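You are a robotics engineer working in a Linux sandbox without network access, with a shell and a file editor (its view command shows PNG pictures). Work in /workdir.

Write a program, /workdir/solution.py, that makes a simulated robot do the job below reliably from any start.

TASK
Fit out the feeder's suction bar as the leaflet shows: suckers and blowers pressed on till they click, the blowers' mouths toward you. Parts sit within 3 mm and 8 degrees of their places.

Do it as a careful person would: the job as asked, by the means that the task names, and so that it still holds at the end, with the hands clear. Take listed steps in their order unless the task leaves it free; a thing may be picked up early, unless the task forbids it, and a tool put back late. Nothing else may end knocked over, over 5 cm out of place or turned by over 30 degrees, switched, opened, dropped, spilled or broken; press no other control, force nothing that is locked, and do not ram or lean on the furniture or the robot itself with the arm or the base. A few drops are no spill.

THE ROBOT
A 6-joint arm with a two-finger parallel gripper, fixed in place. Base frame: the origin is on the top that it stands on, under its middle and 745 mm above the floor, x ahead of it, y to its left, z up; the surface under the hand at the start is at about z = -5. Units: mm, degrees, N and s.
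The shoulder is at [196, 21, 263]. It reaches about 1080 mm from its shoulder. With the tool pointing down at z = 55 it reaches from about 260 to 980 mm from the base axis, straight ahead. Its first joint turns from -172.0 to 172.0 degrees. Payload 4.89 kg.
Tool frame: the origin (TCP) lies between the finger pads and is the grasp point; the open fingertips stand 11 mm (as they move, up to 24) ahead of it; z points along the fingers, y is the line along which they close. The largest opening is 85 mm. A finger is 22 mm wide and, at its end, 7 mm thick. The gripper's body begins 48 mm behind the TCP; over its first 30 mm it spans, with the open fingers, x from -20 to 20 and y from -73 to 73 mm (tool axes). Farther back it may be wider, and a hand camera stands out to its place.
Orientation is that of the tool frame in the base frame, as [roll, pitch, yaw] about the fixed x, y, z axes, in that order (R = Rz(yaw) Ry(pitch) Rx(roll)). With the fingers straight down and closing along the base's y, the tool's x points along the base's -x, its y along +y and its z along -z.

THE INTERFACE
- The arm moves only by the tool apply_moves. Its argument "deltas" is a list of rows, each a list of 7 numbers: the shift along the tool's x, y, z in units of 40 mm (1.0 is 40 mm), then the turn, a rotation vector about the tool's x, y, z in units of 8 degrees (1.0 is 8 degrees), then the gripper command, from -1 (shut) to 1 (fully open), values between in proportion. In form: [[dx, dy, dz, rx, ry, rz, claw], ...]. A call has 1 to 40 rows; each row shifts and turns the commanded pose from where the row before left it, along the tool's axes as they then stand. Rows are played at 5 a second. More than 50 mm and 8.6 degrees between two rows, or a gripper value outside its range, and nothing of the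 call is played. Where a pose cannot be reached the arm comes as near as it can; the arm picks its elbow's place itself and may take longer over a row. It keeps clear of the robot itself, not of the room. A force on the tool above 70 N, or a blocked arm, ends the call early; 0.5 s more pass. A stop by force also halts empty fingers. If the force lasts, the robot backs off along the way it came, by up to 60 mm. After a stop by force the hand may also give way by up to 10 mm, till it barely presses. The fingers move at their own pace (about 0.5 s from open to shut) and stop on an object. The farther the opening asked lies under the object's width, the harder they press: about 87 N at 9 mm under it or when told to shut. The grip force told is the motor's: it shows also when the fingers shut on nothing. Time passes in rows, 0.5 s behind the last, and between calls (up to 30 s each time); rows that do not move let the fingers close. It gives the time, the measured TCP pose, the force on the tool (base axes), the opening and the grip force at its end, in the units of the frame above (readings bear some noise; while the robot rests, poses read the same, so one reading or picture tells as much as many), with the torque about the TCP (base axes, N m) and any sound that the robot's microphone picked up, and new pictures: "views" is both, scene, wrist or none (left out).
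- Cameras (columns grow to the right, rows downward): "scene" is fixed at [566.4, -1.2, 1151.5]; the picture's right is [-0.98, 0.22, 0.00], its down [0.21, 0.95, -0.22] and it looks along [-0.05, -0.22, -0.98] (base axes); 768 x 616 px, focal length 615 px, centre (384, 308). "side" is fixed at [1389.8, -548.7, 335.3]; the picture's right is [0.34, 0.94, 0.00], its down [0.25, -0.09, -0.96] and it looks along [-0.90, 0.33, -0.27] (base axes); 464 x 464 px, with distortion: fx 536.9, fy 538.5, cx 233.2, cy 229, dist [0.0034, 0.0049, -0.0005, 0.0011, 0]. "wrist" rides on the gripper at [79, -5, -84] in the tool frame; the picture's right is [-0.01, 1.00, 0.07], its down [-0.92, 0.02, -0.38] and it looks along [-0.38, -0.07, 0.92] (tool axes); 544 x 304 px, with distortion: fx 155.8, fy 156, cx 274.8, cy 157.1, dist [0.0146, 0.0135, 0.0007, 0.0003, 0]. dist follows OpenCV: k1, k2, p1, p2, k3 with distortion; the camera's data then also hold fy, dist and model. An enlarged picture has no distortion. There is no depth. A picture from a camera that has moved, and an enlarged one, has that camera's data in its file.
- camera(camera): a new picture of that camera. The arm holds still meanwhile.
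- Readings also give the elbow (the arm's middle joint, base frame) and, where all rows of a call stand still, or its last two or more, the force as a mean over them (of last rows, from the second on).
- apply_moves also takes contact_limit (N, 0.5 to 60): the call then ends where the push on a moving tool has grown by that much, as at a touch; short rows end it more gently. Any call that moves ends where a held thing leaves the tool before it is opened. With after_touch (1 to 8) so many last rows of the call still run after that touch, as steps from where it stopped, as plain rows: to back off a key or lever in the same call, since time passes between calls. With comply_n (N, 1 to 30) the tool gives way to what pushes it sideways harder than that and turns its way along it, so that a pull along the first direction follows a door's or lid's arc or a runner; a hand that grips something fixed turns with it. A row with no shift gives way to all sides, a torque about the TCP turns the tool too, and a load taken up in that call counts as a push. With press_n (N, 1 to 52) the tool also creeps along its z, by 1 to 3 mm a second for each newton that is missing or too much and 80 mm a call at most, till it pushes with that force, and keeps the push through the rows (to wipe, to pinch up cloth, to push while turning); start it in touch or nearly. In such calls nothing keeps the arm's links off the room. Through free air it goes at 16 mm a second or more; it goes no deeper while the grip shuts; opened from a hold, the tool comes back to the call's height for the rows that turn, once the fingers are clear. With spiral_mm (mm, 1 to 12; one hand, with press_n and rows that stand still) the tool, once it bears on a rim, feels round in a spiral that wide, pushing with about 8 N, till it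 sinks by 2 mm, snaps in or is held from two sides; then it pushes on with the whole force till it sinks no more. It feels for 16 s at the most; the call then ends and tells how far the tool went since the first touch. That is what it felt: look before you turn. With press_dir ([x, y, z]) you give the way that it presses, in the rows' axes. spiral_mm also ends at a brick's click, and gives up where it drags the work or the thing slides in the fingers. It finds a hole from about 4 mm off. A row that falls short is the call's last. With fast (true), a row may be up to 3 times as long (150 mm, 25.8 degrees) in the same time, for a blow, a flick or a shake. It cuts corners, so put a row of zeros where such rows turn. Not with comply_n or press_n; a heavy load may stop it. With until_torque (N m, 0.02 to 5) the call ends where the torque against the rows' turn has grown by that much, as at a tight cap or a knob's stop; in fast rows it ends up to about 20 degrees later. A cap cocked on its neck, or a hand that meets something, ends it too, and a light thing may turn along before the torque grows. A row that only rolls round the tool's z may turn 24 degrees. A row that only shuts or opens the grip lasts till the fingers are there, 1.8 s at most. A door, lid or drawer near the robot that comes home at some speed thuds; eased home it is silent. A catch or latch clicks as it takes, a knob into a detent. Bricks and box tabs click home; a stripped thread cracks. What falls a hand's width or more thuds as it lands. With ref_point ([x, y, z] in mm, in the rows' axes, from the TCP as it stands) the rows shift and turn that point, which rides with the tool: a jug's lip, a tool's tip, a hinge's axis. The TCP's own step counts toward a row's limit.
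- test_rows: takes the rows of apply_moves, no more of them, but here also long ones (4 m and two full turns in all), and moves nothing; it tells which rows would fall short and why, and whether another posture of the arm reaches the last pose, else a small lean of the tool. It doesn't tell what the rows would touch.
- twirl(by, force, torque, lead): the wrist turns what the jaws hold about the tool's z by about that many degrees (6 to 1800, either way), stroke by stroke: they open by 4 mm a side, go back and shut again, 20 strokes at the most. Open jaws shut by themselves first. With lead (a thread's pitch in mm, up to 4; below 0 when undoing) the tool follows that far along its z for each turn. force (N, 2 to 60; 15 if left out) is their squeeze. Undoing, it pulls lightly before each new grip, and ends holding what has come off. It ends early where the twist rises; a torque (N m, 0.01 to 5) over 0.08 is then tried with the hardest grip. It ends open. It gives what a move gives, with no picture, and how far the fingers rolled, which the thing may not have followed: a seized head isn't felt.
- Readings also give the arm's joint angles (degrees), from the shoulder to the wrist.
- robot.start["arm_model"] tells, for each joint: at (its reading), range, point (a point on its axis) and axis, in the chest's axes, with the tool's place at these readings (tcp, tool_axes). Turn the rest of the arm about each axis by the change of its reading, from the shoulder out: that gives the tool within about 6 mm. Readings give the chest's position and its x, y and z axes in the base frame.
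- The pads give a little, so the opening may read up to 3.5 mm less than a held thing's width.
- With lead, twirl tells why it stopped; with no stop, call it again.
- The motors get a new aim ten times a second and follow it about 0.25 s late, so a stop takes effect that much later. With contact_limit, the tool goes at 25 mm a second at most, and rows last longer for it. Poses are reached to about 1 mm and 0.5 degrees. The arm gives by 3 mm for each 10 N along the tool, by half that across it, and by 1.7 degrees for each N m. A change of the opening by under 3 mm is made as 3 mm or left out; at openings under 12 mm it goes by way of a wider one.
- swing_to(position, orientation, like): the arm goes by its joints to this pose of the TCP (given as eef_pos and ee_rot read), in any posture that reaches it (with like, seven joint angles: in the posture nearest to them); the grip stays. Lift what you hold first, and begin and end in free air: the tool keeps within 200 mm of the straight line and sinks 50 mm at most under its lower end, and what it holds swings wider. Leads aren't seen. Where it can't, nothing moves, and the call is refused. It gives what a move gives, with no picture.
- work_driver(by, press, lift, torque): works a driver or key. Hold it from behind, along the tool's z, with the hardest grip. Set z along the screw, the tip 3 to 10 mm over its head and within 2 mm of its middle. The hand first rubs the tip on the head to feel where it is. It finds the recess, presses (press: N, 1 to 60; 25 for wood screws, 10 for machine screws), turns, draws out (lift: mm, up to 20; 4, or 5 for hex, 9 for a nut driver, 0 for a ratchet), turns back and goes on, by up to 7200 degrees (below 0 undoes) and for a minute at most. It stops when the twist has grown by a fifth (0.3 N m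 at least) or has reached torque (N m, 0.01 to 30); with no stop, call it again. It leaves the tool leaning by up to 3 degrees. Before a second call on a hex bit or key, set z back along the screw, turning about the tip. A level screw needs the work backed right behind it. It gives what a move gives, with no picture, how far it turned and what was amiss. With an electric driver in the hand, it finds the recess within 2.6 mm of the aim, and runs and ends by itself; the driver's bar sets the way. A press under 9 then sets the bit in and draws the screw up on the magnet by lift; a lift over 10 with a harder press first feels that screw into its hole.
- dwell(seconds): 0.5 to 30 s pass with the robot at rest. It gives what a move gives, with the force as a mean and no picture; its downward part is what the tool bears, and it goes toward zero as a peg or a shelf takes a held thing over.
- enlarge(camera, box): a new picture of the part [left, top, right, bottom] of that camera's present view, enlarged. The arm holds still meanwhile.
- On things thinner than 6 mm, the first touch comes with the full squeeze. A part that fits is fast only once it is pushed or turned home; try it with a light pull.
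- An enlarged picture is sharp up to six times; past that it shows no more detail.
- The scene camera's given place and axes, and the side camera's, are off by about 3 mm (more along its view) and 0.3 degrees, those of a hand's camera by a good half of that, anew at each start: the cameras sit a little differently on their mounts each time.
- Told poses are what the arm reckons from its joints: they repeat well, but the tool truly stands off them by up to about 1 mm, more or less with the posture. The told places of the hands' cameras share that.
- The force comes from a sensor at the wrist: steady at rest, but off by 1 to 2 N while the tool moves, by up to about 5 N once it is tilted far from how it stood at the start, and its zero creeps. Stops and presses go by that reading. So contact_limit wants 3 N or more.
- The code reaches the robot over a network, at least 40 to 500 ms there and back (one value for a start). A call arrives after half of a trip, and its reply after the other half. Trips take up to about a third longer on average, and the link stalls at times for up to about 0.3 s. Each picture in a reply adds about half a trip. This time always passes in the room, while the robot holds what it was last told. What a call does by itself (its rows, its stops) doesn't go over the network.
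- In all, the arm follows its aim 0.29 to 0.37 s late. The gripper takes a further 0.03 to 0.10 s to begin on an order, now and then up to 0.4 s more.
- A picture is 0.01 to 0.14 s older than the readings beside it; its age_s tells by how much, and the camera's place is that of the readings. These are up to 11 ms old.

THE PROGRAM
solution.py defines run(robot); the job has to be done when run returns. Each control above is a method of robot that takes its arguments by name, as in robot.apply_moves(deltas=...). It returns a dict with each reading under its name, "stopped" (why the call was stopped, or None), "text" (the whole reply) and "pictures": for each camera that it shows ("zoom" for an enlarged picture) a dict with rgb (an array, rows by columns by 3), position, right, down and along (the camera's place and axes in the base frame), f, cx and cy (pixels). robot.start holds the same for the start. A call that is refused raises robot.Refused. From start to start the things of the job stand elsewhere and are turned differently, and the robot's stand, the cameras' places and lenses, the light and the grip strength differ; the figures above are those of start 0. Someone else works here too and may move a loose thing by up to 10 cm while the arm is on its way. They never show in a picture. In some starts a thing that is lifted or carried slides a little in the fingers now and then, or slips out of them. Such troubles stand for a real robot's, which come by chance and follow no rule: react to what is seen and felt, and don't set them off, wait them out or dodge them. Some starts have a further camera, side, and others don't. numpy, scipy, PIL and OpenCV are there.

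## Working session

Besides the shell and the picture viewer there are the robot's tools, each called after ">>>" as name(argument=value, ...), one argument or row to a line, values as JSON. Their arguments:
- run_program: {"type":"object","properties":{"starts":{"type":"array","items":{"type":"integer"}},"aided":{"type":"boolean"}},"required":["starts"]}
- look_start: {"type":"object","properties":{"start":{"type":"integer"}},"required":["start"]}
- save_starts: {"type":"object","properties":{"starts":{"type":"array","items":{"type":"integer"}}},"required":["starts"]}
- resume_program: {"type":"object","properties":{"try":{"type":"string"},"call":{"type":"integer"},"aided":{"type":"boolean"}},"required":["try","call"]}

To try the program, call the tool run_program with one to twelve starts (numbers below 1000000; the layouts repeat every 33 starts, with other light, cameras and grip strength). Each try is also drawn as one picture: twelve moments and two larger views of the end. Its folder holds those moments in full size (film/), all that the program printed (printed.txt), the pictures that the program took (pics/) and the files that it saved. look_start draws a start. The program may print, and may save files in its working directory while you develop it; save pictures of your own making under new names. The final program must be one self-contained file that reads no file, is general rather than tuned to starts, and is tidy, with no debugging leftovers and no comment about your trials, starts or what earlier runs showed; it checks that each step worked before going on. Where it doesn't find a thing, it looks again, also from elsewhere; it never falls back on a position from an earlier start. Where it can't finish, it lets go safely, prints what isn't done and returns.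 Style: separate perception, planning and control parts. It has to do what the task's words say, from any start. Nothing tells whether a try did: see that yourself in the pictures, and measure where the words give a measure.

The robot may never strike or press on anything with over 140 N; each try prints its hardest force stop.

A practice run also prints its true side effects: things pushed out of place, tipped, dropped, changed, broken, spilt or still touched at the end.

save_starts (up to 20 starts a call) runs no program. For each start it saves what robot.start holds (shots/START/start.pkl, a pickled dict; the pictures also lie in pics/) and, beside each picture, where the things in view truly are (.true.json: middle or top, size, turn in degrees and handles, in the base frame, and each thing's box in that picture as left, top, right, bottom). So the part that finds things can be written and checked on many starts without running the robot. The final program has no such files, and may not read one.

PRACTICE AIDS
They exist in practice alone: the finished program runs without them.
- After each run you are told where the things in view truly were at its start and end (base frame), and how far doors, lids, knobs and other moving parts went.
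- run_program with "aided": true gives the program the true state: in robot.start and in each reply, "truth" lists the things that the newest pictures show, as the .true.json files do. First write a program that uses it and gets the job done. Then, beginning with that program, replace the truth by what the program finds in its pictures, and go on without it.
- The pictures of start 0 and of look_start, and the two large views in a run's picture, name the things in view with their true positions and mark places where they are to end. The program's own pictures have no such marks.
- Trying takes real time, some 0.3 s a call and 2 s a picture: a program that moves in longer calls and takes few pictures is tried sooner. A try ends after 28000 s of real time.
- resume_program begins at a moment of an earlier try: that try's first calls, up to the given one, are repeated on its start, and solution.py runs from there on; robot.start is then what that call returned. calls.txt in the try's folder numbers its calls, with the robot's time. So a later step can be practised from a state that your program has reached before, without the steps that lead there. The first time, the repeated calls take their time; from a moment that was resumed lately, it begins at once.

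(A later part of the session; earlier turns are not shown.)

View /tmp/m.png

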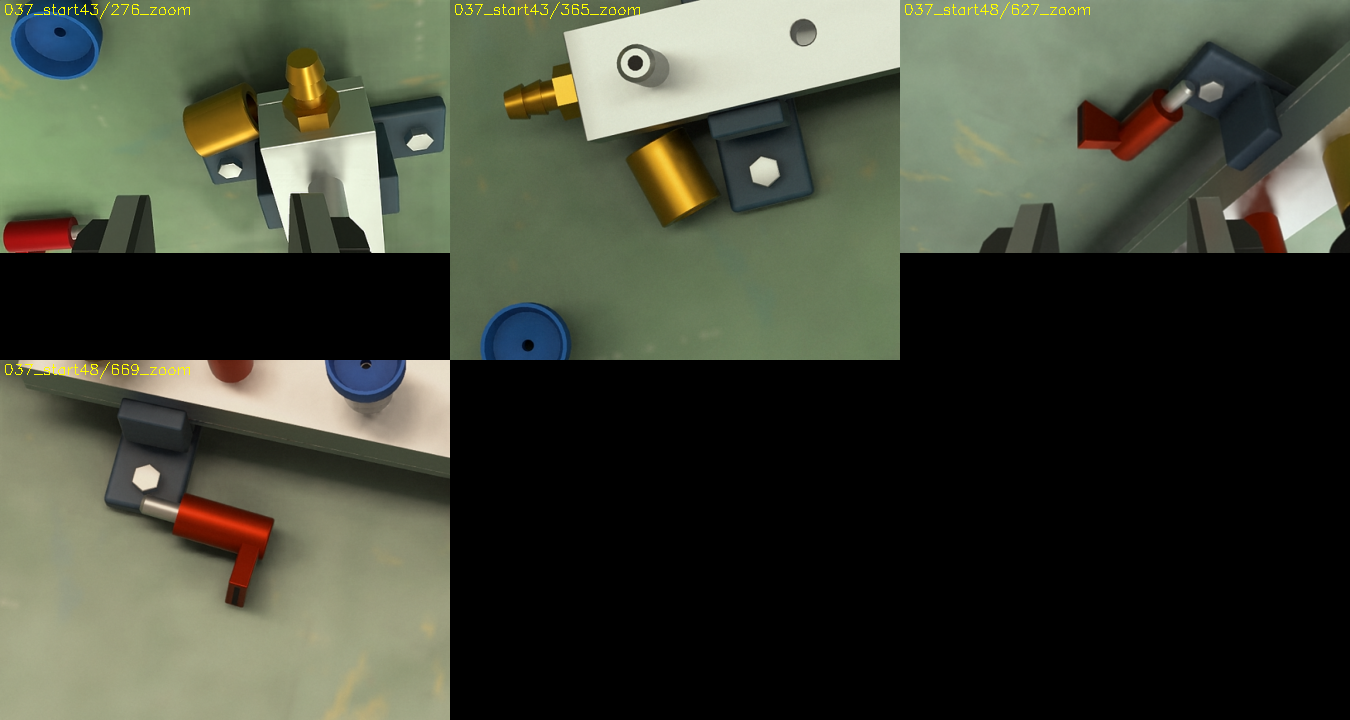

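```bash
cd /workdir; wc -l src/* dev/* tools/*; cat src/00_head.py src/12_bar.py
```

```text
   162 src/00_head.py
   250 src/12_bar.py
   115 src/14_arm.py
   236 src/20_view.py
    69 src/22_findbar.py
   101 src/24_bench.py
   183 src/26_parts.py
   218 src/30_world.py
   284 src/32_plans.py
   185 src/40_arm.py
   190 src/42_scout.py
   304 src/44_job.py
    62 dev/common.py
    35 dev/drops.py
    25 dev/e1.py
    28 dev/e2.py
    34 dev/e3.py
    46 dev/e4.py
    19 dev/e5.py
    19 dev/e6.py
    37 dev/e7.py
    16 dev/leads.py
    45 dev/lib0.py
    19 dev/pole.py
    13 dev/short.py
    10 dev/slips.py
     4 dev/sv.py
     4 tools/build.sh
    49 tools/cases.py
     9 tools/ed.py
     0 tools/ends.py
     9 tools/islands.py
    11 tools/ld.py
    15 tools/mont.py
    60 tools/plansim.py
    21 tools/regress.py
    10 tools/showcase.py
    43 tools/sv.py
    36 tools/u.py
  2976 total
"""Fit out the feeder's suction bar: sleeves first, then suckers, then blowers.

The file has four parts: models (parts, bar, arm), perception, planning and control.
Lengths are in mm, angles in degrees, forces in N; poses are 4 x 4 matrices in the base frame.
"""
import itertools
from contextlib import suppress
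from copy import copy
from dataclasses import dataclass, replace
from functools import cached_property, lru_cache

import cv2
import numpy as np
from scipy import ndimage
from scipy.spatial.transform import Rotation

# ======================================================================================
# Models
# ======================================================================================

X, Y, Z = np.eye(3)


def shift(vector):
    pose = np.eye(4)
    pose[:3, 3] = vector
    return pose


def turn(rotation_vector):
    pose = np.eye(4)
    pose[:3, :3] = cv2.Rodrigues(np.radians(np.asarray(rotation_vector, float)))[0]
    return pose


def turn_about(point, rotation_vector):
    return shift(point) @ turn(rotation_vector) @ shift(-point)


def inverse(pose):
    result = np.eye(4)
    result[:3, :3] = pose[:3, :3].T
    result[:3, 3] = -pose[:3, 3] @ pose[:3, :3]
    return result


def apply(pose, points):
    return np.asarray(points, float) @ pose[:3, :3].T + pose[:3, 3]


def unit(vectors):
    return vectors / np.maximum(np.linalg.norm(vectors, axis=-1, keepdims=True), 1e-12)


def wrap(angle):
    return (angle + 180.0) % 360.0 - 180.0


def azimuth(vector):
    return np.degrees(np.arctan2(vector[1], vector[0]))


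def angle_between(a, b):
    return np.degrees(np.arccos(np.clip(unit(a) @ unit(b), -1, 1)))


def rotation_between(a, b):
    """Rotation vector, in the axes of pose a, that leads to pose b."""
    return Rotation.from_matrix(a[:3, :3].T @ b[:3, :3]).as_rotvec(degrees=True)


def is_near(a, b, limit):
    """Whether two poses differ by less than so many millimetres and degrees."""
    return max(np.linalg.norm(a[:3, 3] - b[:3, 3]), np.linalg.norm(rotation_between(a, b))) < limit


def hand_pose(position, yaw, lean=0.0):
    """Fingers down, the camera's side toward yaw; a lean above zero lifts the camera's side."""
    return shift(position) @ turn(Z * yaw) @ turn(X * 180) @ turn(Y * lean)


def line_of_poses(start, end, step, angle_step=8.0):
    """Poses from start (left out) to end, along a straight line and about one axis."""
    way, twist = end[:3, 3] - start[:3, 3], rotation_between(start, end)
    count = int(np.ceil(max(np.linalg.norm(way) / step, np.linalg.norm(twist) / angle_step, 1)))
    return [shift(way * k / count) @ start @ turn(twist * k / count) for k in range(1, count + 1)]


def circle(centre, radius, count):
    """A level circle as a contour: rows of a point and the tangent there."""
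    a = np.linspace(0, 2 * np.pi, count, endpoint=False)
    out = np.c_[np.cos(a), np.sin(a), 0 * a]
    return np.c_[np.asarray(centre, float) + radius * out, np.cross(Z, out)]


def segment(a, b, spacing):
    """A straight edge as a contour."""
    a, b = np.asarray(a, float), np.asarray(b, float)
    count = max(int(np.linalg.norm(b - a) / spacing), 1)
    t = (np.arange(count)[:, None] + 0.5) / count
    return np.c_[a + t * (b - a), np.tile(unit(b - a), (count, 1))]


def scaled(pose, scale):
    return pose @ np.diag([scale, scale, scale, 1.0])


def signed_length(excess):
    """Distance to a solid from how far a point exceeds each of its bounds; below zero inside."""
    return np.linalg.norm(np.maximum(excess, 0), axis=-1) + np.minimum(excess.max(-1), 0)


class Box:
    """A solid between two corners, given in the axes of a pose."""

    def __init__(self, pose, corner, opposite):
        corner, opposite = np.asarray(corner, float), np.asarray(opposite, float)
        self.pose = pose @ shift((corner + opposite) / 2)
        self.half = np.abs(opposite - corner) / 2

    def distance(self, points):
        return signed_length(np.abs(apply(inverse(self.pose), points)) - self.half)

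    def corners(self, grown=0.0):
        return apply(self.pose, np.array(list(itertools.product((-1, 1), repeat=3))) * (self.half + grown))

    def surface(self, spacing):
        runs = [np.linspace(-1, 1, int(np.ceil(2 * half / spacing)) + 1) for half in self.half]
        grid = np.stack(np.meshgrid(*runs), -1).reshape(-1, 3)
        return apply(self.pose, grid[np.abs(grid).max(1) == 1] * self.half)

    def hides(self, eye, points):
        to_box = inverse(self.pose)
        start = apply(to_box, eye)
        way = apply(to_box, points) - start + 1e-9
        a, b = (-self.half - start) / way, (self.half - start) / way
        enter, leave = np.minimum(a, b).max(-1), np.maximum(a, b).min(-1)
        return (enter < leave) & (enter < 1) & (leave > 0)


class Capsule:
    """A round bar with round ends."""

    def __init__(self, start, end, radius):
        self.start, self.end, self.radius = np.asarray(start, float), np.asarray(end, float), radius

    def distance(self, points):
        way = self.end - self.start
        along = np.clip((points - self.start) @ way / (way @ way), 0, 1)
        return np.linalg.norm(points - self.start - along[..., None] * way, axis=-1) - self.radius

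    def balls(self):
        """Rows of centre and radius that fill it."""
        count = int(np.linalg.norm(self.end - self.start) / self.radius * 2) + 2
        return np.c_[np.linspace(self.start, self.end, count), np.full(count, self.radius)]

    def hides(self, eye, points):
        centres = self.balls()[:, :3] - eye
        ahead = unit(points - eye) @ centres.T
        return np.any((centres ** 2).sum(1) - ahead ** 2 < self.radius ** 2, -1)


@dataclass(frozen=True)
class Seat:
    """A place on the bar: a stem with its bore, or a hole (height zero)."""
    x: float
    height: float
    radius: float
    bore: float


OUTER_STEMS = (Seat(-125, 35, 6.0, 2.4), Seat(125, 35, 6.0, 2.4))
INNER_STEMS = (Seat(-25, 25, 4.5, 1.8), Seat(25, 25, 4.5, 1.8))
HOLES = (Seat(-75, 0, 0.0, 4.2), Seat(75, 0, 0.0, 4.2))
SEATS = OUTER_STEMS + INNER_STEMS + HOLES
BAR_HALF_LENGTH, BAR_HALF_WIDTH, BAR_HEIGHT = 150.0, 18.0, 46.0
ROUGH_BENCH_LEVEL, USUAL_SCALE = -5.0, 0.97
ROOM_BEHIND_BAR = 462.0     # the bench ends at a wall on the leaflet's side


class Bar:
    """The suction bar. Origin: the middle of its top. x points to the hose nipple, and -y is the
    label's side, which faces the leaflet's reader. All parts share the bar's scale."""

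    def __init__(self, pose, scale):
        self.pose, self.scale = pose, scale
        self.frame = scaled(pose, scale)
        self.centre = pose[:3, 3]
        self.bench_level = self.centre[2] - BAR_HEIGHT * scale

    @staticmethod
    @lru_cache
    def contour():
        """The edges of the top face, the holes and the bores of the stems."""
        corners = np.array([[1, 1, 0], [-1, 1, 0], [-1, -1, 0], [1, -1, 0]]) * [BAR_HALF_LENGTH, BAR_HALF_WIDTH, 0]
        edges = [segment(corners[k - 1], corners[k], 8 if k % 2 else 3) for k in range(4)]
        return np.vstack(edges + [circle((seat.x, 0, seat.height), seat.bore, 20) for seat in SEATS])

    @cached_property
    def boxes(self):
        """The body, the nipple, the two feet and the stems."""
        spans = [((-BAR_HALF_LENGTH, -BAR_HALF_WIDTH, -26), (BAR_HALF_LENGTH, BAR_HALF_WIDTH, 0)),
                 ((BAR_HALF_LENGTH, -8, -21), (BAR_HALF_LENGTH + 30, 8, -5))]
        for x in (-100, 100):
            spans += [((x - 14, -50, -BAR_HEIGHT), (x + 14, 50, -37)),
                      ((x - 5, -44, -37), (x + 5, 44, -33)),
                      ((x - 12, -26, -37), (x + 12, 26, -8))]
        spans += [((s.x - s.radius, -s.radius, 0), (s.x + s.radius, s.radius, s.height)) for s in SEATS if s.height]
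        return [Box(self.pose, *(np.array(span, float) * self.scale)) for span in spans]

    def moved(self, way):
        return Bar(shift(way) @ self.pose, self.scale)

    def home(self, kind, seat):
        """The pose of a part that is fitted as the leaflet shows, a mouth toward the label's side."""
        return self.pose @ shift(np.array([seat.x, 0, kind.home_height]) * self.scale) @ turn(Z * -90)

    def misfit(self, part, seat):
        """How far a part on a seat has yet to go down, and by what angle it has yet to turn."""
        home = self.home(part.kind, seat)
        angle = wrap(azimuth(home[:3, 0]) - azimuth(part.pose[:3, 0]))
        return part.pose[2, 3] - home[2, 3], angle * part.kind.has_mouth


@dataclass(frozen=True)
class Kind:
    """A kind of part: a turned shape about z, with its origin in the face that it is seated on."""
    name: str
    colour: str
    outline: tuple       # (z, radius) from the bottom up
    hollow: tuple        # (z, radius) of the empty space inside
    rims: tuple          # (z, radius) of the circles that show as edges
    grip: tuple          # (z, radius) of the band that the fingers take
    seats: tuple
    home_height: float   # of its origin over the bar's top
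    lying_tilt: float    # of its axis when it lies on its side
    engagement: float = 5.0     # it is brought at least so far on its seat before the fingers let go
    clicks: bool = False
    soft: bool = False
    has_mouth: bool = False

    @property
    def reversible(self):
        return not self.clicks

    @property
    def height(self):
        return self.outline[-1][0]

    @property
    def travel(self):
        """How far it goes down from meeting its seat to being home."""
        return self.seats[0].height - self.home_height - self.outline[0][0]

    @property
    def spread(self):
        """Roughly the radius that it covers on the bench."""
        return self.grip[1] * (2 if self.has_mouth else 1)


def sleeve_kind(name, colour, radius, bore, length, seats):
    hollow = ((0, bore + 0.8), (0.8, bore), (length - 0.8, bore), (length, bore + 0.8))
    return Kind(name, colour, ((0, radius), (length, radius)), hollow,
                ((0.5, radius), (length - 0.5, radius), *hollow[1:3]), (length / 2, radius), seats, 0, 90)


def sucker_kind(name, colour, cup, neck, sleeve):
    socket = sleeve.seats[0].radius + 0.6
    return Kind(name, colour, ((0, neck), (7, neck), (14, cup), (22, cup)),
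                ((0, socket), (9, socket), (9.1, 0), (14.9, 0), (15, cup - 1.5), (22, cup - 1.5)),
                ((0, socket), (0, neck), (14, cup), (22, cup), (22, cup - 1.5), (15, 1.9)),
                (18, cup), sleeve.seats, sleeve.height, np.degrees(np.arctan2(14, cup - neck)),
                clicks=True, soft=True)


BRASS_SLEEVE = sleeve_kind("long brass sleeve", "brass", 11, 6.4, 26, OUTER_STEMS)
STEEL_SLEEVE = sleeve_kind("short steel sleeve", "steel", 9, 4.9, 16, INNER_STEMS)
BLACK_SUCKER = sucker_kind("big black sucker", "black", 18, 10.5, BRASS_SLEEVE)
BLUE_SUCKER = sucker_kind("small blue sucker", "blue", 14, 9, STEEL_SLEEVE)
BLOWER = Kind("red blower", "red", ((-14, 3.6), (-0.01, 3.6), (0, 8), (34, 8)), ((-14, 0), (34, 0)),
              ((-14, 3), (0.3, 8), (33.3, 8)), (8, 8), HOLES, 0, 90, engagement=7.0, clicks=True, has_mouth=True)
LEAFLET_ORDER = (BRASS_SLEEVE, STEEL_SLEEVE, BLACK_SUCKER, BLUE_SUCKER, BLOWER)

# The blower's fan-shaped mouth points along its x. On its side, the fan rolls it a little; mouth down, it tilts it.
MOUTH_X, MOUTH_HALF_WIDTH, MOUTH_Z = (6.3, 24.0), (5.0, 11.0), (25.0, 32.0)
MOUTH_LIFT, MOUTH_DOWN_TILT = 7.0, 62.0
MOUTH_CORNERS = np.array([[(x, side * w, MOUTH_Z[k]) for side, k in ((1, 0), (1, 1), (-1, 1), (-1, 0))]
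                          for x, w in zip(MOUTH_X, MOUTH_HALF_WIDTH)])


def is_inside(kind, points, skin):
    """Whether points in a part's own axes lie deeper than skin in its material."""
    x, y, z = np.moveaxis(points, -1, 0)
    radius = np.hypot(x, y)
    outer = np.minimum(*(np.interp(z + dz, *zip(*kind.outline), left=0, right=0) for dz in (-skin, skin)))
    inner = np.maximum(*(np.interp(z + dz, *zip(*kind.hollow)) for dz in (-skin, skin)))
    inside = (radius < outer - skin) & (radius >= inner)
    if kind.has_mouth:
        inside |= ((x > 0) & (x < MOUTH_X[1] - skin) & (z > MOUTH_Z[0] + skin) & (z < MOUTH_Z[1] - skin)
                   & (np.abs(y) < np.interp(x, MOUTH_X, MOUTH_HALF_WIDTH) - skin))
    return inside


@lru_cache
def creases(kind):
    """All sharp edges of a part, as a contour."""
    edges = [circle((0, 0, z), r, int(4 * r) + 4) for z, r in kind.rims]
    if kind.has_mouth:
        root, tip = MOUTH_CORNERS
        edges += [segment(a, tip[k], 1.5) for k in range(4) for a in (root[k], tip[k - 1])]
    return np.vstack(edges)


def visible_contour(kind, eye):
    """The edges and outlines of a part that are seen from a point in its own axes."""
    edges = [creases(kind)]
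    for (z0, r0), (z1, r1) in zip(kind.outline, kind.outline[1:]):
        grazing = (r0 + (r1 - r0) / (z1 - z0) * (eye[2] - z0)) / max(np.hypot(*eye[:2]), 1e-6)
        if z1 - z0 > 1 and abs(grazing) < 1:
            for a in np.arctan2(eye[1], eye[0]) + np.arccos(grazing) * np.array([-1, 1]):
                out = np.array([np.cos(a), np.sin(a), 0])
                edges.append(segment(out * r0 + Z * z0, out * r1 + Z * z1, 1.5))
    contour = np.vstack(edges)
    sight = contour[:, None, :3] + unit(eye - contour[:, None, :3]) * np.geomspace(0.7, 45, 24)[:, None]
    return contour[~is_inside(kind, sight, 0.15).any(1)]


@lru_cache
def convex_pieces(kind):
    """Point sets whose hulls together make up a part."""
    rings = [circle((0, 0, z), r, 20)[:, :3] for z, r in kind.outline]
    pieces = [np.vstack(pair) for pair in zip(rings, rings[1:])]
    return pieces + [MOUTH_CORNERS.reshape(-1, 3)] * kind.has_mouth


def resting_pose(kind, rotation):
    """A part that is turned so and touches a level top, its grip band over the origin."""
    pose = rotation @ shift(-Z * kind.grip[0])
    return shift(-Z * apply(pose, np.vstack(convex_pieces(kind)))[:, 2].min()) @ pose


@lru_cache
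def resting_poses(kind):
    """The steady ways in which a part can rest."""
    turns = [turn(Y * kind.lying_tilt)]
    if kind.has_mouth:
        turns = [turns[0] @ turn(Z * side * (90 + MOUTH_LIFT)) for side in (1, -1)] + [turn(Y * MOUTH_DOWN_TILT)]
    else:
        turns.insert(0, np.eye(4))
    if not kind.reversible:
        turns.append(turn(Y * 180))
    return [resting_pose(kind, rotation) for rotation in turns]


class Part:
    """A part of some kind at a pose."""

    def __init__(self, kind, pose, scale):
        self.kind, self.pose, self.scale = kind, pose, scale
        self.frame = scaled(pose, scale)
        self.axis = pose[:3, 2]
        self.grip_point = apply(self.frame, Z * kind.grip[0])
        self.middle = apply(self.frame, Z * kind.height / 2)
        self.foot, self.top = apply(self.frame, [Z * kind.outline[0][0], Z * kind.height])
        self.width = 2 * kind.grip[1] * scale

    @classmethod
    def resting(cls, kind, rest, spot, yaw, scale):
        return cls(kind, scaled(scaled(shift(spot) @ turn(Z * yaw), scale) @ rest, 1 / scale), scale)

    def at(self, pose):
        return Part(self.kind, pose, self.scale)

    def moved(self, way):
        return self.at(shift(way) @ self.pose)

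    def turned(self, rotation_vector):
        """Turned about its middle."""
        return self.at(turn_about(self.middle, rotation_vector) @ self.pose)

    @property
    def tilt(self):
        return angle_between(self.axis, Z)

    @cached_property
    def points(self):
        return apply(self.frame, np.vstack(convex_pieces(self.kind)))

    def contour_from(self, eye):
        return visible_contour(self.kind, apply(inverse(self.pose), eye) / self.scale)

    def mouth_distance(self, points):
        x, y, z = np.moveaxis(apply(inverse(self.pose), points) / self.scale, -1, 0)
        excess = np.stack([np.maximum(MOUTH_X[0] - x, x - MOUTH_X[1]), np.maximum(MOUTH_Z[0] - z, z - MOUTH_Z[1]),
                           np.abs(y) - np.interp(x, MOUTH_X, MOUTH_HALF_WIDTH)], -1)
        return self.scale * signed_length(excess)

    def distance(self, points):
        local = apply(inverse(self.pose), points) / self.scale
        radius, z = np.hypot(local[..., 0], local[..., 1]), local[..., 2]
        nearest = self.mouth_distance(points) if self.kind.has_mouth else np.inf
        for (z0, r0), (z1, r1) in zip(self.kind.outline, self.kind.outline[1:]):
            excess = np.stack([radius - max(r0, r1), np.maximum(z0 - z, z - z1)], -1)
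            nearest = np.minimum(nearest, self.scale * signed_length(excess))
        return nearest

    def hides(self, eye, points):
        way = unit(points - eye)
        reach = np.minimum(way @ (self.middle - eye), np.linalg.norm(points - eye, axis=-1) - 12)
        return np.any([self.distance(eye + way * (reach + d)[..., None]) < 1 for d in (-12, -6, 0, 6, 11)], 0)
```

```bash
cd /workdir; cat src/32_plans.py
```

```text
HOVER = 55.0             # the hand comes in and leaves along its fingers by this much
LIFT = 45.0              # a part goes straight up from the bench, and down to it, by this much
STAND_OFF = 25.0         # a part waits so far over its seat that the camera sees both
LEANS = (0, -10, 10, -20, 20, -30, 30, -37, 40, 46, 52, 58)


@dataclass
class Load:
    """What the hand holds."""
    part: Part           # in tool axes
    width: float         # between the pads


@dataclass
class Grasp:
    part: Part
    pose: np.ndarray     # of the hand
    width: float
    opening: float       # on the way in
    flipped: bool = False     # a part with two like ends has the other one as its top
    skew: float = 0.0         # the jaws turn the part by this angle as they shut

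    @property
    def hover(self):
        return self.pose @ shift(-Z * HOVER)

    @cached_property
    def load(self):
        part = self.part.turned(self.part.pose[:3, 0] * 180 * self.flipped)
        in_line = turn_about(part.grip_point, Z * self.skew) @ part.pose
        return Load(part.at(inverse(self.pose) @ in_line), self.width)

    def moved_to(self, part):
        """The same grasp of a part that was seen anew, or None if that rests in another way."""
        if part.pose[2, :3] @ self.part.pose[2, :3] < 0.99:
            return None
        yaw = 0.0 if abs(part.axis[2]) > 0.9 else wrap(azimuth(part.axis) - azimuth(self.part.axis))
        swapped = part.kind.reversible and abs(yaw) > 90
        motion = shift(part.grip_point) @ turn(Z * (yaw + 180 * swapped)) @ shift(-self.part.grip_point)
        return replace(self, part=part, pose=motion @ self.pose, flipped=self.flipped != swapped)


@dataclass
class Placement:
    pose: np.ndarray     # of the hand when it lets go
    opening: float       # to let go
    descent: float       # length of the straight way down to it
    seat: Seat = None    # none on the bench


@dataclass
class Stroke:
    """Work on a part that is on the bar: the hand comes in to the first pose and leaves from the last."""
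    poses: list
    opening: float


def pad_contact(held):
    """The length of a part's widest band that lies between the pads."""
    z = np.arange(0.25, held.kind.height, 0.5)
    band = apply(held.frame, z[np.interp(z, *zip(*held.kind.outline)) >= held.kind.grip[1], None] * Z)
    return 0.5 * np.sum((np.abs(band[:, 0]) < FINGER_HALF_WIDTH - 1.5) & (band[:, 2] < FINGER_REACH - 0.5))


def mouth_gap(hand, load, opening):
    """How near the fingers come to the mouth of a blower that they take by its body."""
    if not load.part.kind.has_mouth or load.width > load.part.width:
        return np.inf
    fingers = np.vstack([hand.balls(load.width), hand.balls(opening)])[:, :3]
    way_in = Z * np.array([0, 1.7, 3.4, 10])[:, None, None]
    return load.part.mouth_distance(fingers[fingers[:, 2] > -20] - way_in).min()


def fingertip_edge(pose):
    """The middle of the lower edge of the fingertips."""
    return min(apply(pose, [(side * FINGER_HALF_WIDTH, 0, FINGER_REACH) for side in (1, -1)]), key=lambda p: p[2])


def hand_on(point, yaw, lean, floor, side=0.0, depth=8.0):
    """The hand with a point so deep between its fingertips, but no lower than a floor allows."""
    pose = hand_pose(point, yaw, lean) @ shift((side, 0, depth - FINGER_REACH))
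    return shift(Z * max(floor + (1.3 if lean else 2.5) - fingertip_edge(pose)[2], 0)) @ pose


def grasps_of_standing(part, bar):
    """Costs and grasps, these without any opening to spare."""
    ahead = azimuth((part if part.kind.has_mouth else bar).pose[:3, 0])
    for yaw, lean in itertools.product(range(0, 360, 15), LEANS):
        for side, depth in ((0, 9), (5, 9), (-5, 9), (0, 2)):
            pose = hand_on(part.grip_point, ahead + yaw, lean, bar.bench_level, side, depth)
            cost = abs(lean - 40 * (part.axis[2] < 0)) + 2 * abs(side) + 9 - depth
            yield cost, Grasp(part, pose, part.width, part.width)


def grasps_of_lying(part, bar):
    """A blower on its side is best taken from mouth to back, since the hand can then lean far toward its top."""
    if part.kind.has_mouth and part.pose[2, 0] < -0.5:
        holds = [(0, apply(part.frame, Z * z), part.width, False) for z in (part.kind.grip[0], 18, 27)]
    elif part.kind.has_mouth:
        span = (MOUTH_X[1] + 1) * part.scale + part.width / 2
        head = apply(part.frame, Z * np.mean(MOUTH_Z)) + unit(part.pose[:3, 0] * (1, 1, 0)) * (span - part.width) / 2
        holds = [(0, head, span, False), (20, part.grip_point, part.width, False)]
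    else:
        holds = [(abs(along), part.grip_point + part.axis * along, part.width, along < 0)
                 for along in (1, 5, -1, -5)[:4 if part.kind.reversible else 1]]
    for (cost, point, width, flipped), yaw, lean in itertools.product(holds, (0, 180), LEANS):
        pose = hand_on(point, azimuth(part.axis) + yaw, lean, bar.bench_level)
        yield cost + 0.2 * abs(lean), Grasp(part, pose, width, width, flipped)


def makeshift_grasps(part, bar):
    """A lying part taken by its ends, or a blower's body at a slant. That only serves to bring it into the open."""
    length = np.ptp(part.points @ unit(part.axis * (1, 1, 0)))
    for yaw, lean, side in itertools.product((90, -90), LEANS, (0, 5, -5)):
        pose = hand_on((part.foot + part.top) / 2, azimuth(part.axis) + yaw, lean, bar.bench_level, side)
        yield 40 + abs(lean) + abs(side), Grasp(part, pose, length, length)
    for yaw, lean, skew in itertools.product((0, 180), LEANS, (18, -18, 36, -36) * part.kind.has_mouth):
        pose = hand_on(part.grip_point, azimuth(part.axis) + skew + yaw, lean, bar.bench_level)
        yield 40 + abs(lean) + abs(skew), Grasp(part, pose, part.width, part.width + 0.8 * abs(skew), skew=skew)


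def plan_lift(world, grasp):
    """The cost and the poses of taking a grasped part away, straight up or else back along the fingers."""
    up = raised(grasp.pose, (8, 25, LIFT))
    back = up[:1] + backed_off(up[0], (18, 36, HOVER))
    return cheapest([(0, up), (5, back)],
                    lambda poses: 0.3 * world.tightness(poses, grasp.width, grasp.load.part, grasp.part))


def grasp_cost(world, grasp):
    loads = [grasp.load, replace(grasp, skew=0).load] if grasp.skew else [grasp.load]
    if pad_contact(grasp.load.part) < 5 or min(mouth_gap(world.hand, load, grasp.opening) for load in loads) < 1.2:
        return np.inf
    cost = world.tightness(backed_off(grasp.pose, (0, 12, 30, HOVER)), grasp.opening, ignore=grasp.part)
    if cost < np.inf:
        eye = apply(grasp.hover, world.hand.eye)
        hidden = np.any([thing.hides(eye, grasp.part.points) for thing in world.near(grasp.part, 80)], 0)
        cost += 40 * np.mean(hidden) + plan_lift(world, grasp)[0]
    return cost


def placement_cost(world, load, placement):
    pose = placement.pose
    cost = world.tightness(backed_off(pose, (0, 15, HOVER)), placement.opening)
    if cost < np.inf:
        cost += 0.3 * world.tightness(raised(pose, (placement.descent / 2, placement.descent)), load.width)
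        neighbours = [part for (_, seat), part in world.seated.items() if seat != placement.seat]
        if gap(neighbours, np.c_[apply(pose, load.part.points), np.ones(len(load.part.points))]) < 0:
            return np.inf
    return cost


def seat_candidates(world, load, seat):
    """Ways to bring a load down on a seat. What stays short of home slides or is pressed down."""
    kind, bar = load.part.kind, world.bar
    home, travel = bar.home(kind, seat), kind.travel * bar.scale
    hand = home @ inverse(load.part.pose)
    lean = angle_between(hand[:3, 2], -Z)
    least, most = max(bar.centre[2] + 1.5 - fingertip_edge(hand)[2], 0), travel - kind.engagement
    if least > most or lean > 68 or apply(hand, world.hand.eye)[2] < bar.centre[2] + seat.height + 10:
        return
    square = azimuth(bar.pose[:3, 0]) - azimuth(hand[:3, 1])
    spins = [(square + spin, 30 * kind.has_mouth) for spin in range(0, 360, 15)] + [(0, 0)] * kind.has_mouth
    for (spin, twisting), short in itertools.product(spins, {least, min(least + 8, most), most}):
        pose = shift(Z * short) @ home @ turn(Z * spin) @ inverse(load.part.pose)
        for spare, more in ((9, 0), (3.5, 6)):
            yield (0.6 * lean + 4 * short + twisting + more,
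                   Placement(pose, load.width + spare, travel - short + STAND_OFF, seat))


def plan_seating(world, load, start=None):
    """The cost and the best way of bringing a load on a free seat."""
    return cheapest([(cost + effort(world, start, placement.pose), placement)
                     for seat in world.free_seats(load.part.kind)
                     for cost, placement in seat_candidates(world, load, seat)],
                    lambda placement: placement_cost(world, load, placement))


def restful_leans(held):
    """Costs and leans of the hand at which a held part is near to resting, the right way up if possible."""
    def miss(rest, lean):
        up, wanted = (hand_pose(0 * Z, 0, lean) @ held.pose)[2, :3], rest[2, :3]
        if held.kind.has_mouth:
            return angle_between(up, wanted)
        return abs(angle_between(np.abs(up) if held.kind.reversible else up, Z) - angle_between(wanted, Z))

    for rest in resting_poses(held.kind):
        lean = min(range(-38, 60, 2), key=lambda lean: miss(rest, lean) + 0.1 * abs(lean))
        if miss(rest, lean) < (3 if abs(rest[2, 2]) > 0.9 else 30):
            yield 4 * angle_between(rest[:3, 2], Z) + 2 * miss(rest, lean), lean


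def plan_set_down(world, load, start=None):
    """The cost and the best way of putting a load on the bench, if possible where the next grasp can seat it."""
    def room_cost(placement):
        return placement_cost(world, load, placement)

    def room_and_retake_cost(placement):
        part, cost = load.part.at(placement.pose @ load.part.pose), 0.0
        if abs(part.axis[2]) < 0.9:
            retake = hand_on(part.top, azimuth(-part.axis), LEANS[-1], world.bar.bench_level)
            cost = world.tightness(backed_off(retake, (0, HOVER + 25)) + raised(retake, [LIFT]), 40)
        return cost if cost == np.inf else cost + room_cost(placement)

    for unrest, lean in sorted(restful_leans(load.part)):
        candidates = []
        for (crowding, spot), yaw in itertools.product(world.open_spots(), range(0, 360, 30)):
            pose = hand_pose(spot, yaw, lean) @ shift(-load.part.middle)
            lowest = min(apply(pose, load.part.points)[:, 2].min(), fingertip_edge(pose)[2] - 1.3)
            pose = shift(Z * (spot[2] - lowest)) @ pose
            candidates.append((unrest + crowding + effort(world, start, pose), Placement(pose, load.width + 8, LIFT)))
        for detour, further_cost in ((0, room_and_retake_cost), (200, room_cost)):
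            cost, placement = cheapest(candidates, further_cost, 15)
            if placement:
                return cost + detour, placement
    return np.inf, None


def plan_grasp(world, part, start, for_seat):
    """The best grasp of a part to bring it either on a seat or into the open, or None."""
    onward_costs = {}

    def further_cost(grasp):
        held = grasp.load.part
        mouth = held.pose[:3, 0] * part.kind.has_mouth
        key = (round(grasp.width), *np.round(held.middle), *np.round(held.axis * 20), *np.round(mouth * 5))
        cost = grasp_cost(world, grasp) if onward_costs.get(key, 0) < np.inf else np.inf
        if cost < np.inf and key not in onward_costs:
            onward_costs[key] = (plan_seating if for_seat else plan_set_down)(world, grasp.load)[0]
        return cost + onward_costs.get(key, 0)

    if abs(part.axis[2]) > 0.9:
        grasps = grasps_of_standing(part, world.bar)
    else:
        grasps = [*grasps_of_lying(part, world.bar), *(() if for_seat else makeshift_grasps(part, world.bar))]
    return cheapest([(cost + more + effort(world, start, grasp.pose), replace(grasp, opening=grasp.opening + spare))
                     for cost, grasp in grasps for spare, more in ((12, 0), (5, 8))], further_cost)[1]


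def choose_grasp(world, kind, start):
    """A grasp that brings a part of this kind on a seat, or at least into the open, or that takes
    a neighbour out of its way. None if there is no such grasp."""
    parts = sorted((part for part in world.loose if part.kind is kind), key=lambda part: part.distance(start[:3, 3]))
    neighbours = [other for part in parts for other in world.loose
                  if other.kind is not kind and other.distance(part.middle) < 50]
    options = [(part, True) for part in parts] + [(part, False) for part in parts + neighbours]
    return next(filter(None, (plan_grasp(world, part, start, for_seat) for part, for_seat in options)), None)


def best_stroke(world, part, start, candidates):
    def further_cost(stroke):
        poses = stroke.poses + [pose for end in {0, len(stroke.poses) - 1}
                                for pose in backed_off(stroke.poses[end], (20, HOVER))]
        cost = world.tightness(poses, stroke.opening, ignore=part)
        if cost < np.inf and np.ptp([world.kinematics.joints(pose)[-1] for pose in poses]) > 200:
            return np.inf
        return cost

    return cheapest([(cost + effort(world, start, stroke.poses[0]), stroke) for cost, stroke in candidates],
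                    further_cost)[1]


def plan_twist(world, part, angle, start):
    """A stroke that turns a blower in its hole by an angle, or by a share of it where room is short."""
    candidates, opening = [], part.width + 7
    for yaw, lean in itertools.product((0, 180), LEANS):
        grip = hand_on(part.top - Z * 6, azimuth(part.pose[:3, 0]) + yaw, lean, -np.inf)
        if mouth_gap(world.hand, Grasp(part, grip, part.width, opening).load, opening) > 0.4:
            for share in (1, 0.5, 0.25):
                angles = np.linspace(0, angle * share, int(abs(angle) * share / 7) + 2)
                arc = [turn_about(part.middle, Z * a) @ grip for a in angles]
                candidates.append((abs(lean) + 200 * (1 - share), Stroke(arc, opening)))
    return best_stroke(world, part, start, candidates)


def plan_press(world, point, opening, start, part=None):
    """A stroke that sets the fingertips, or their lower edge if the hand has to lean, on a point."""
    along_bar = azimuth(world.bar.pose[:3, 0])
    return best_stroke(world, part, start, [
        (2 * abs(lean), Stroke([hand_pose(point, along_bar + yaw, lean)
                                @ shift((FINGER_HALF_WIDTH * np.sign(lean), 0, -FINGER_REACH))], opening))
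        for yaw in range(0, 360, 15) for lean in range(-36, 49, 6)])
```

```bash
cd /workdir; cat src/44_job.py
```

```text
class Fitter:
    """Does the handling, one checked step at a time."""
    MOST_STEPS, MOST_REPEATS = 50, 7     # for the two parts of one kind, and of one and the same setback
    SECURE_SHARE = 0.7                   # of its kind's engagement, at which a part stays on its seat
    DAB_PATTERN = np.vstack([circle((0, 0, 0), 1.3 * ring, max(6 * ring, 1))[:, :3] for ring in range(3)])

    def __init__(self, arm, scout):
        self.arm, self.scout, self.world = arm, scout, arm.world
        self.pressed = set()     # (kind, seat) of the parts that clicked or bore the hardest press
        self.misses = 0          # of the seat, with the present load

    def fit(self, kind):
        """Fit both parts of a kind. Each round does what the state of the work calls for."""
        setbacks = []
        for _ in range(self.MOST_STEPS):
            try:
                unfinished = [seat for seat in kind.seats if self.fault(kind, seat)]
                begun = [seat for seat in unfinished if (kind, seat) in self.world.seated]
                if self.arm.load:
                    self._deliver(kind)
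                elif begun:
                    self._finish(kind, begun[0])
                elif unfinished:
                    self._fetch(kind)
                else:
                    return
            except Setback as setback:
                print(f"{kind.name}: {setback}")
                setbacks.append(str(setback))
                if setbacks.count(str(setback)) == self.MOST_REPEATS:
                    break
                if isinstance(setback, NoRoom) and not self.arm.load:
                    self.scout.refine_map()
        raise Setback(f"gave up on the {kind.name}s")

    def review(self, kind):
        """Look at the fitted parts of a kind from a new side, and put right what later work has disturbed."""
        for seat in kind.seats:
            part = self.scout.inspect(kind, seat, from_here=False)
            log('review', kind.colour, part and 'height %.1f angle %.1f' % self.world.bar.misfit(part, seat), err(part))  #DEV
            if part is None or self.world.bar.misfit(part, seat)[0] > HEIGHT_TOLERANCE:
                self.pressed.discard((kind, seat))
        self.fit(kind)

    def fault(self, kind, seat):
        """What is still to be done for a part, or None."""
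        part = self.world.seated.get((kind, seat))
        if part is None:
            return "put on"
        height, angle = self.world.bar.misfit(part, seat)
        is_pressed = (kind, seat) in self.pressed
        if abs(angle) > MOUTH_TOLERANCE * (2 if is_pressed else 1):
            return "turned"
        if (kind.clicks or height > HEIGHT_TOLERANCE) and not is_pressed:
            return "pressed home"
        return None

    def _fetch(self, kind):
        """Take up a part of this kind, or a neighbour that is in its way."""
        arm, world = self.arm, self.world
        if not any(part.kind is kind for part in world.loose):
            self.scout.take_stock([kind])
        grasp = None
        for _ in range(5):
            grasp = grasp or choose_grasp(world, kind, arm.pose)
            if grasp is None:
                dump(arm)  #DEV
                for part in [part for part in world.loose if part.kind is kind]:
                    self.scout.forget(part)
                raise NoRoom("none is in sight and within reach")
            log('fetch', grasp.part.kind.colour, grasp.part.middle, 'tilt %.0f' % grasp.part.tilt, desc(grasp.pose, world.bar), 'w %.0f' % grasp.width)  #DEV
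            arm.travel(grasp.hover, grasp.opening)
            planned, grasp = grasp, grasp.moved_to(self.scout.look_again(grasp.part))
            if grasp is None or grasp_cost(world, grasp) == np.inf:
                grasp = None
            elif is_near(planned.pose, grasp.pose, 8):
                return self._grasp(grasp)
        raise Setback("no grasp stayed valid")

    def _grasp(self, grasp):
        arm, world = self.arm, self.world
        lift = plan_lift(world, grasp)[1]
        if not is_near(arm.pose, grasp.hover, 12):
            arm.travel(grasp.hover, grasp.opening)
        arm.line(grasp.pose @ shift(-Z * (HOVER - 15)))
        if arm.line(grasp.pose, 4, contact_limit=LIGHT_TOUCH):
            arm.settle(grasp.pose)
        elif arm.distance_to(grasp.pose) < 3:
            log('   touched early by', arm.position - grasp.pose[:3, 3])  #DEV
            arm.nudge(Z)
        else:
            log('   touched early by', arm.position - grasp.pose[:3, 3])  #DEV
            arm.line(grasp.hover)
            raise Setback("the fingers met something on the way in")
        astray = apply(inverse(arm.pose), grasp.pose[:3, 3]) * (1, 0, 1)
        load = Load(grasp.load.part.moved(astray), grasp.width)
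        arm.set_opening(grasp.width - SQUEEZE)
        log('   grip %.1f of %.1f, %.0f N' % (arm.opening, grasp.width, arm.grip_force), arm.force)  #DEV
        if not arm.feels(load):
            arm.set_opening(grasp.opening)
            arm.withdraw()
            raise Setback("the fingers did not get hold of it")
        arm.load, self.misses = load, 0
        world.loose.remove(grasp.part)
        arm.follow(lift)

    def _deliver(self, kind):
        """Bring the load on a seat if it is due and can go there, or else set it down in the open."""
        arm, world = self.arm, self.world
        if not arm.feels(arm.load):
            return self._note_loss()
        due = arm.load.part.kind is kind and self.misses < 3
        self.misses += 1
        placement = (due and plan_seating(world, arm.load, arm.pose)[1]) or plan_set_down(world, arm.load, arm.pose)[1]
        if placement is None:
            raise Setback("there is no place for what the hand holds")
        log('deliver', placement.seat.x if placement.seat else 'BENCH', desc(placement.pose, world.bar), 'descent %.1f' % placement.descent)  #DEV
        arm.travel(shift(Z * placement.descent) @ placement.pose)
        if placement.seat:
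            self._put_on(placement)
        else:
            self._set_down(placement)

    def _note_loss(self):
        """The load is gone. It may have fallen on its seat; otherwise it will be sought on the bench."""
        arm, kind = self.arm, self.arm.load.part.kind
        arm.load = None
        print(f"a {kind.name} slipped out of the fingers")
        for seat in self.world.free_seats(kind):
            if np.linalg.norm((self.world.bar.home(kind, seat)[:3, 3] - fingertip_edge(arm.pose))[:2]) < 30:
                self.scout.inspect(kind, seat)
        self.scout.take_stock([kind])

    def _aim(self, placement):
        """The hand's goal for a placement, corrected by how the load and the seat appear together."""
        arm, world = self.arm, self.world
        target = placement.pose @ arm.load.part.pose
        for _ in range(3):
            offset = self.scout.look_at_load(placement.seat)
            previous, placement = placement, replace(placement, pose=target @ inverse(arm.load.part.pose))
            log('   aim: bar', offset @ world.bar.pose[:3, :3], 'hand', apply(inverse(previous.pose), placement.pose[:3, 3]), rotation_between(previous.pose, placement.pose))  #DEV
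            if is_near(previous.pose, placement.pose, 2.5):
                return shift(offset) @ placement.pose
            if placement_cost(world, arm.load, placement) == np.inf:
                break
            arm.line(shift(Z * placement.descent) @ placement.pose)
        raise Setback("it has shifted in the fingers")

    def _put_on(self, placement):
        arm, seat, kind = self.arm, placement.seat, self.arm.load.part.kind
        if kind.has_mouth:
            arm.set_opening(0)
        goal, clicks = self._aim(placement), arm.clicks
        meeting = shift(Z * (placement.descent - STAND_OFF)) @ goal
        depth = self._plug_in(meeting, goal) if kind.has_mouth else self._slip_on(meeting, goal)
        log('   depth %.1f' % depth, 'side', (arm.position - goal[:3, 3])[:2], 'F', arm.force, 'grip %.1f %.0f' % (arm.opening, arm.grip_force))  #DEV
        if depth < self.SECURE_SHARE * kind.engagement:
            arm.line(shift(Z * STAND_OFF) @ meeting, 8)
            raise Setback("it did not go on its seat")
        self._let_go(placement.opening)
        if arm.clicks > clicks:
            self.pressed.add((kind, seat))
        self._check(kind, seat)

    def _poise(self, meeting):
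        """Bring the load to just over where it meets its seat. Returns whether it is still held."""
        over = shift(Z * 3) @ meeting
        if self.arm.line(over, 5, contact_limit=LIGHT_TOUCH):
            self.arm.settle(over)
        return self.arm.feels(self.arm.load)

    def _slip_on(self, meeting, goal):
        """Lower the load over its stem, feeling round if it catches. Returns how far it went on."""
        arm = self.arm
        if self._poise(meeting):
            arm.line(goal, 2, contact_limit=FIRM_TOUCH)
        if arm.feels(arm.load) and -4 < meeting[2, 3] - arm.position[2] < self.SECURE_SHARE * arm.load.part.kind.engagement:
            log('   spiral at %.1f' % (meeting[2, 3] - arm.position[2]))  #DEV
            arm.follow([], rest=3, press_n=FIRM_TOUCH, press_dir=(-arm.pose[2, :3]).tolist(), spiral_mm=3)
        return meeting[2, 3] - arm.position[2]

    def _plug_in(self, meeting, goal):
        """Dab for the hole round where it was seen, and push the load's pin in. Returns how deep that went."""
        arm, wanted, rim = self.arm, self.arm.load.part.kind.engagement, []
        for aside in self.DAB_PATTERN:
            if not self._poise(shift(aside) @ meeting):
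                break
            zero = arm.rest()
            arm.line(shift(aside) @ goal, 1.5, contact_limit=LIGHT_TOUCH)
            touch = meeting[2, 3] - arm.position[2]
            if not rim or touch > min(rim) + 1.2:
                arm.push_down(zero, HELD_PRESS + 4 * (self.misses - 1), meeting[2, 3] - wanted)
            log('   dab', aside, 'touch %.1f now %.1f' % (touch, meeting[2, 3] - arm.position[2]), 'side', (apply(arm.pose, arm.load.part.foot) - apply(goal, arm.load.part.foot))[:2])  #DEV
            if meeting[2, 3] - arm.position[2] > self.SECURE_SHARE * wanted:
                with suppress(Setback):
                    self.scout.look_at_load()
                return self.world.bar.centre[2] - apply(arm.pose, arm.load.part.foot)[2]
            rim.append(touch)
            arm.nudge(Z * (meeting[2, 3] + 6 - arm.position[2]))
        return 0.0

    def _set_down(self, placement):
        arm = self.arm
        arm.line(placement.pose, 4, contact_limit=LIGHT_TOUCH)
        part = arm.load.part.at(arm.pose @ arm.load.part.pose)
        self._let_go(placement.opening)
        self.world.loose.append(part)
        self.scout.look_again(part)

    def _let_go(self, opening):
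        self.arm.set_opening(opening)
        self.arm.load = None
        self.arm.withdraw()

    def _check(self, kind, seat):
        if self.scout.inspect(kind, seat) is None:
            self.pressed.discard((kind, seat))
            raise Setback("it does not show on its seat")
        log('   seated: height %.1f angle %.1f' % self.world.bar.misfit(self.world.seated[kind, seat], seat), err(self.world.seated[kind, seat]))  #DEV

    def _finish(self, kind, seat):
        part, fault = self.world.seated[kind, seat], self.fault(kind, seat)
        if fault == "turned":
            self._twist(part, self.world.bar.misfit(part, seat)[1])
        elif self._press(part, seat):
            self.pressed.add((kind, seat))
        self._check(kind, seat)
        if self.fault(kind, seat) == fault:
            raise Setback(f"it is not yet fully {fault}")

    def _come_in(self, stroke, short):
        """Bring the hand to just short of a stroke's first pose."""
        if stroke is None:
            raise NoRoom("there is no room for the hand at its seat")
        self.arm.travel(stroke.poses[0] @ shift(-Z * HOVER), stroke.opening)
        goal = shift(Z * short) @ stroke.poses[0]
        if not self.arm.line(goal, 5, contact_limit=LIGHT_TOUCH):
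            self.arm.withdraw()
            raise Setback("the fingers met something over its seat")
        self.arm.settle(goal)

    def _twist(self, part, angle):
        arm = self.arm
        stroke = plan_twist(self.world, part, angle, arm.pose)
        log('twist %.0f' % angle, stroke and desc(stroke.poses[0], self.world.bar))  #DEV
        self._come_in(stroke, 0)
        arm.set_opening(part.width - SQUEEZE)
        arm.follow(stroke.poses[1:], contact_limit=2 * FIRM_TOUCH)
        log('   twisted, grip %.1f' % arm.opening, arm.force, arm.stopped)  #DEV
        self._let_go(stroke.opening)

    def _press(self, part, seat):
        """Press a part down with the fingertips.

        Returns whether it clicked, or bore the whole force and is as low as it should be.
        """
        arm, kind = self.arm, part.kind
        opening = 0 if kind.has_mouth else max(part.width - 11, 2 * kind.seats[0].radius + 3)
        stroke, clicks = plan_press(self.world, part.top, opening, arm.pose, part), arm.clicks
        log('press', stroke and desc(stroke.poses[0], self.world.bar))  #DEV
        self._come_in(stroke, 5)
        lowest = shift(-Z * (self.world.bar.misfit(part, seat)[0] + 7)) @ stroke.poses[0]
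        borne = arm.press_home(HARDEST_PRESS if kind.clicks else 2 * FIRM_TOUCH, lowest)
        height, _ = self.world.bar.misfit(part.moved(fingertip_edge(arm.pose) - part.top), seat)
        log('   pressed: borne', borne, 'felt height %.1f' % height, 'side', (arm.pose - lowest)[:2, 3])  #DEV
        arm.nudge(Z * 6)
        arm.withdraw()
        return arm.clicks > clicks or (borne and height < HEIGHT_TOLERANCE)

    def leave(self):
        """Put down whatever is still held, and take the hand away from the work."""
        arm, world = self.arm, self.world
        if arm.load:
            placement = plan_set_down(world, arm.load, arm.pose)[1]
            with suppress(Setback):
                if placement:
                    arm.travel(shift(Z * placement.descent) @ placement.pose)
            arm.nudge(Z * (world.bar.bench_level - arm.position[2]), 4, contact_limit=LIGHT_TOUCH)
            self._let_go(arm.load.width + 8)
        clear = viewpoint(world, arm.position * (1, 1, 0) + Z * max(arm.position[2], 250),
                          azimuth(arm.pose[:3, 1]) + 90, arm.asked_opening)
        if clear is not None:
            arm.travel(clear)


def run(robot):
    arm = Arm(robot)
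    scout = Scout(arm, Cameras(robot, arm))
    fitter = Fitter(arm, scout)
    try:
        scout.survey()
        for kind in LEAFLET_ORDER:
            fitter.fit(kind)
        for kind in LEAFLET_ORDER:
            if kind.clicks:
                fitter.review(kind)
    except Setback as setback:
        print(f"stopping: {setback}")
    with suppress(Setback):
        fitter.leave()
    log('END clicks', arm.clicks, 'rss', rss())  #DEV
    undone = [f"a {kind.name} is not {fitter.fault(kind, seat)}"
              for kind in LEAFLET_ORDER for seat in kind.seats if fitter.fault(kind, seat)]
    print("not done: " + "; ".join(undone) if undone else "the suction bar is fitted out")
```

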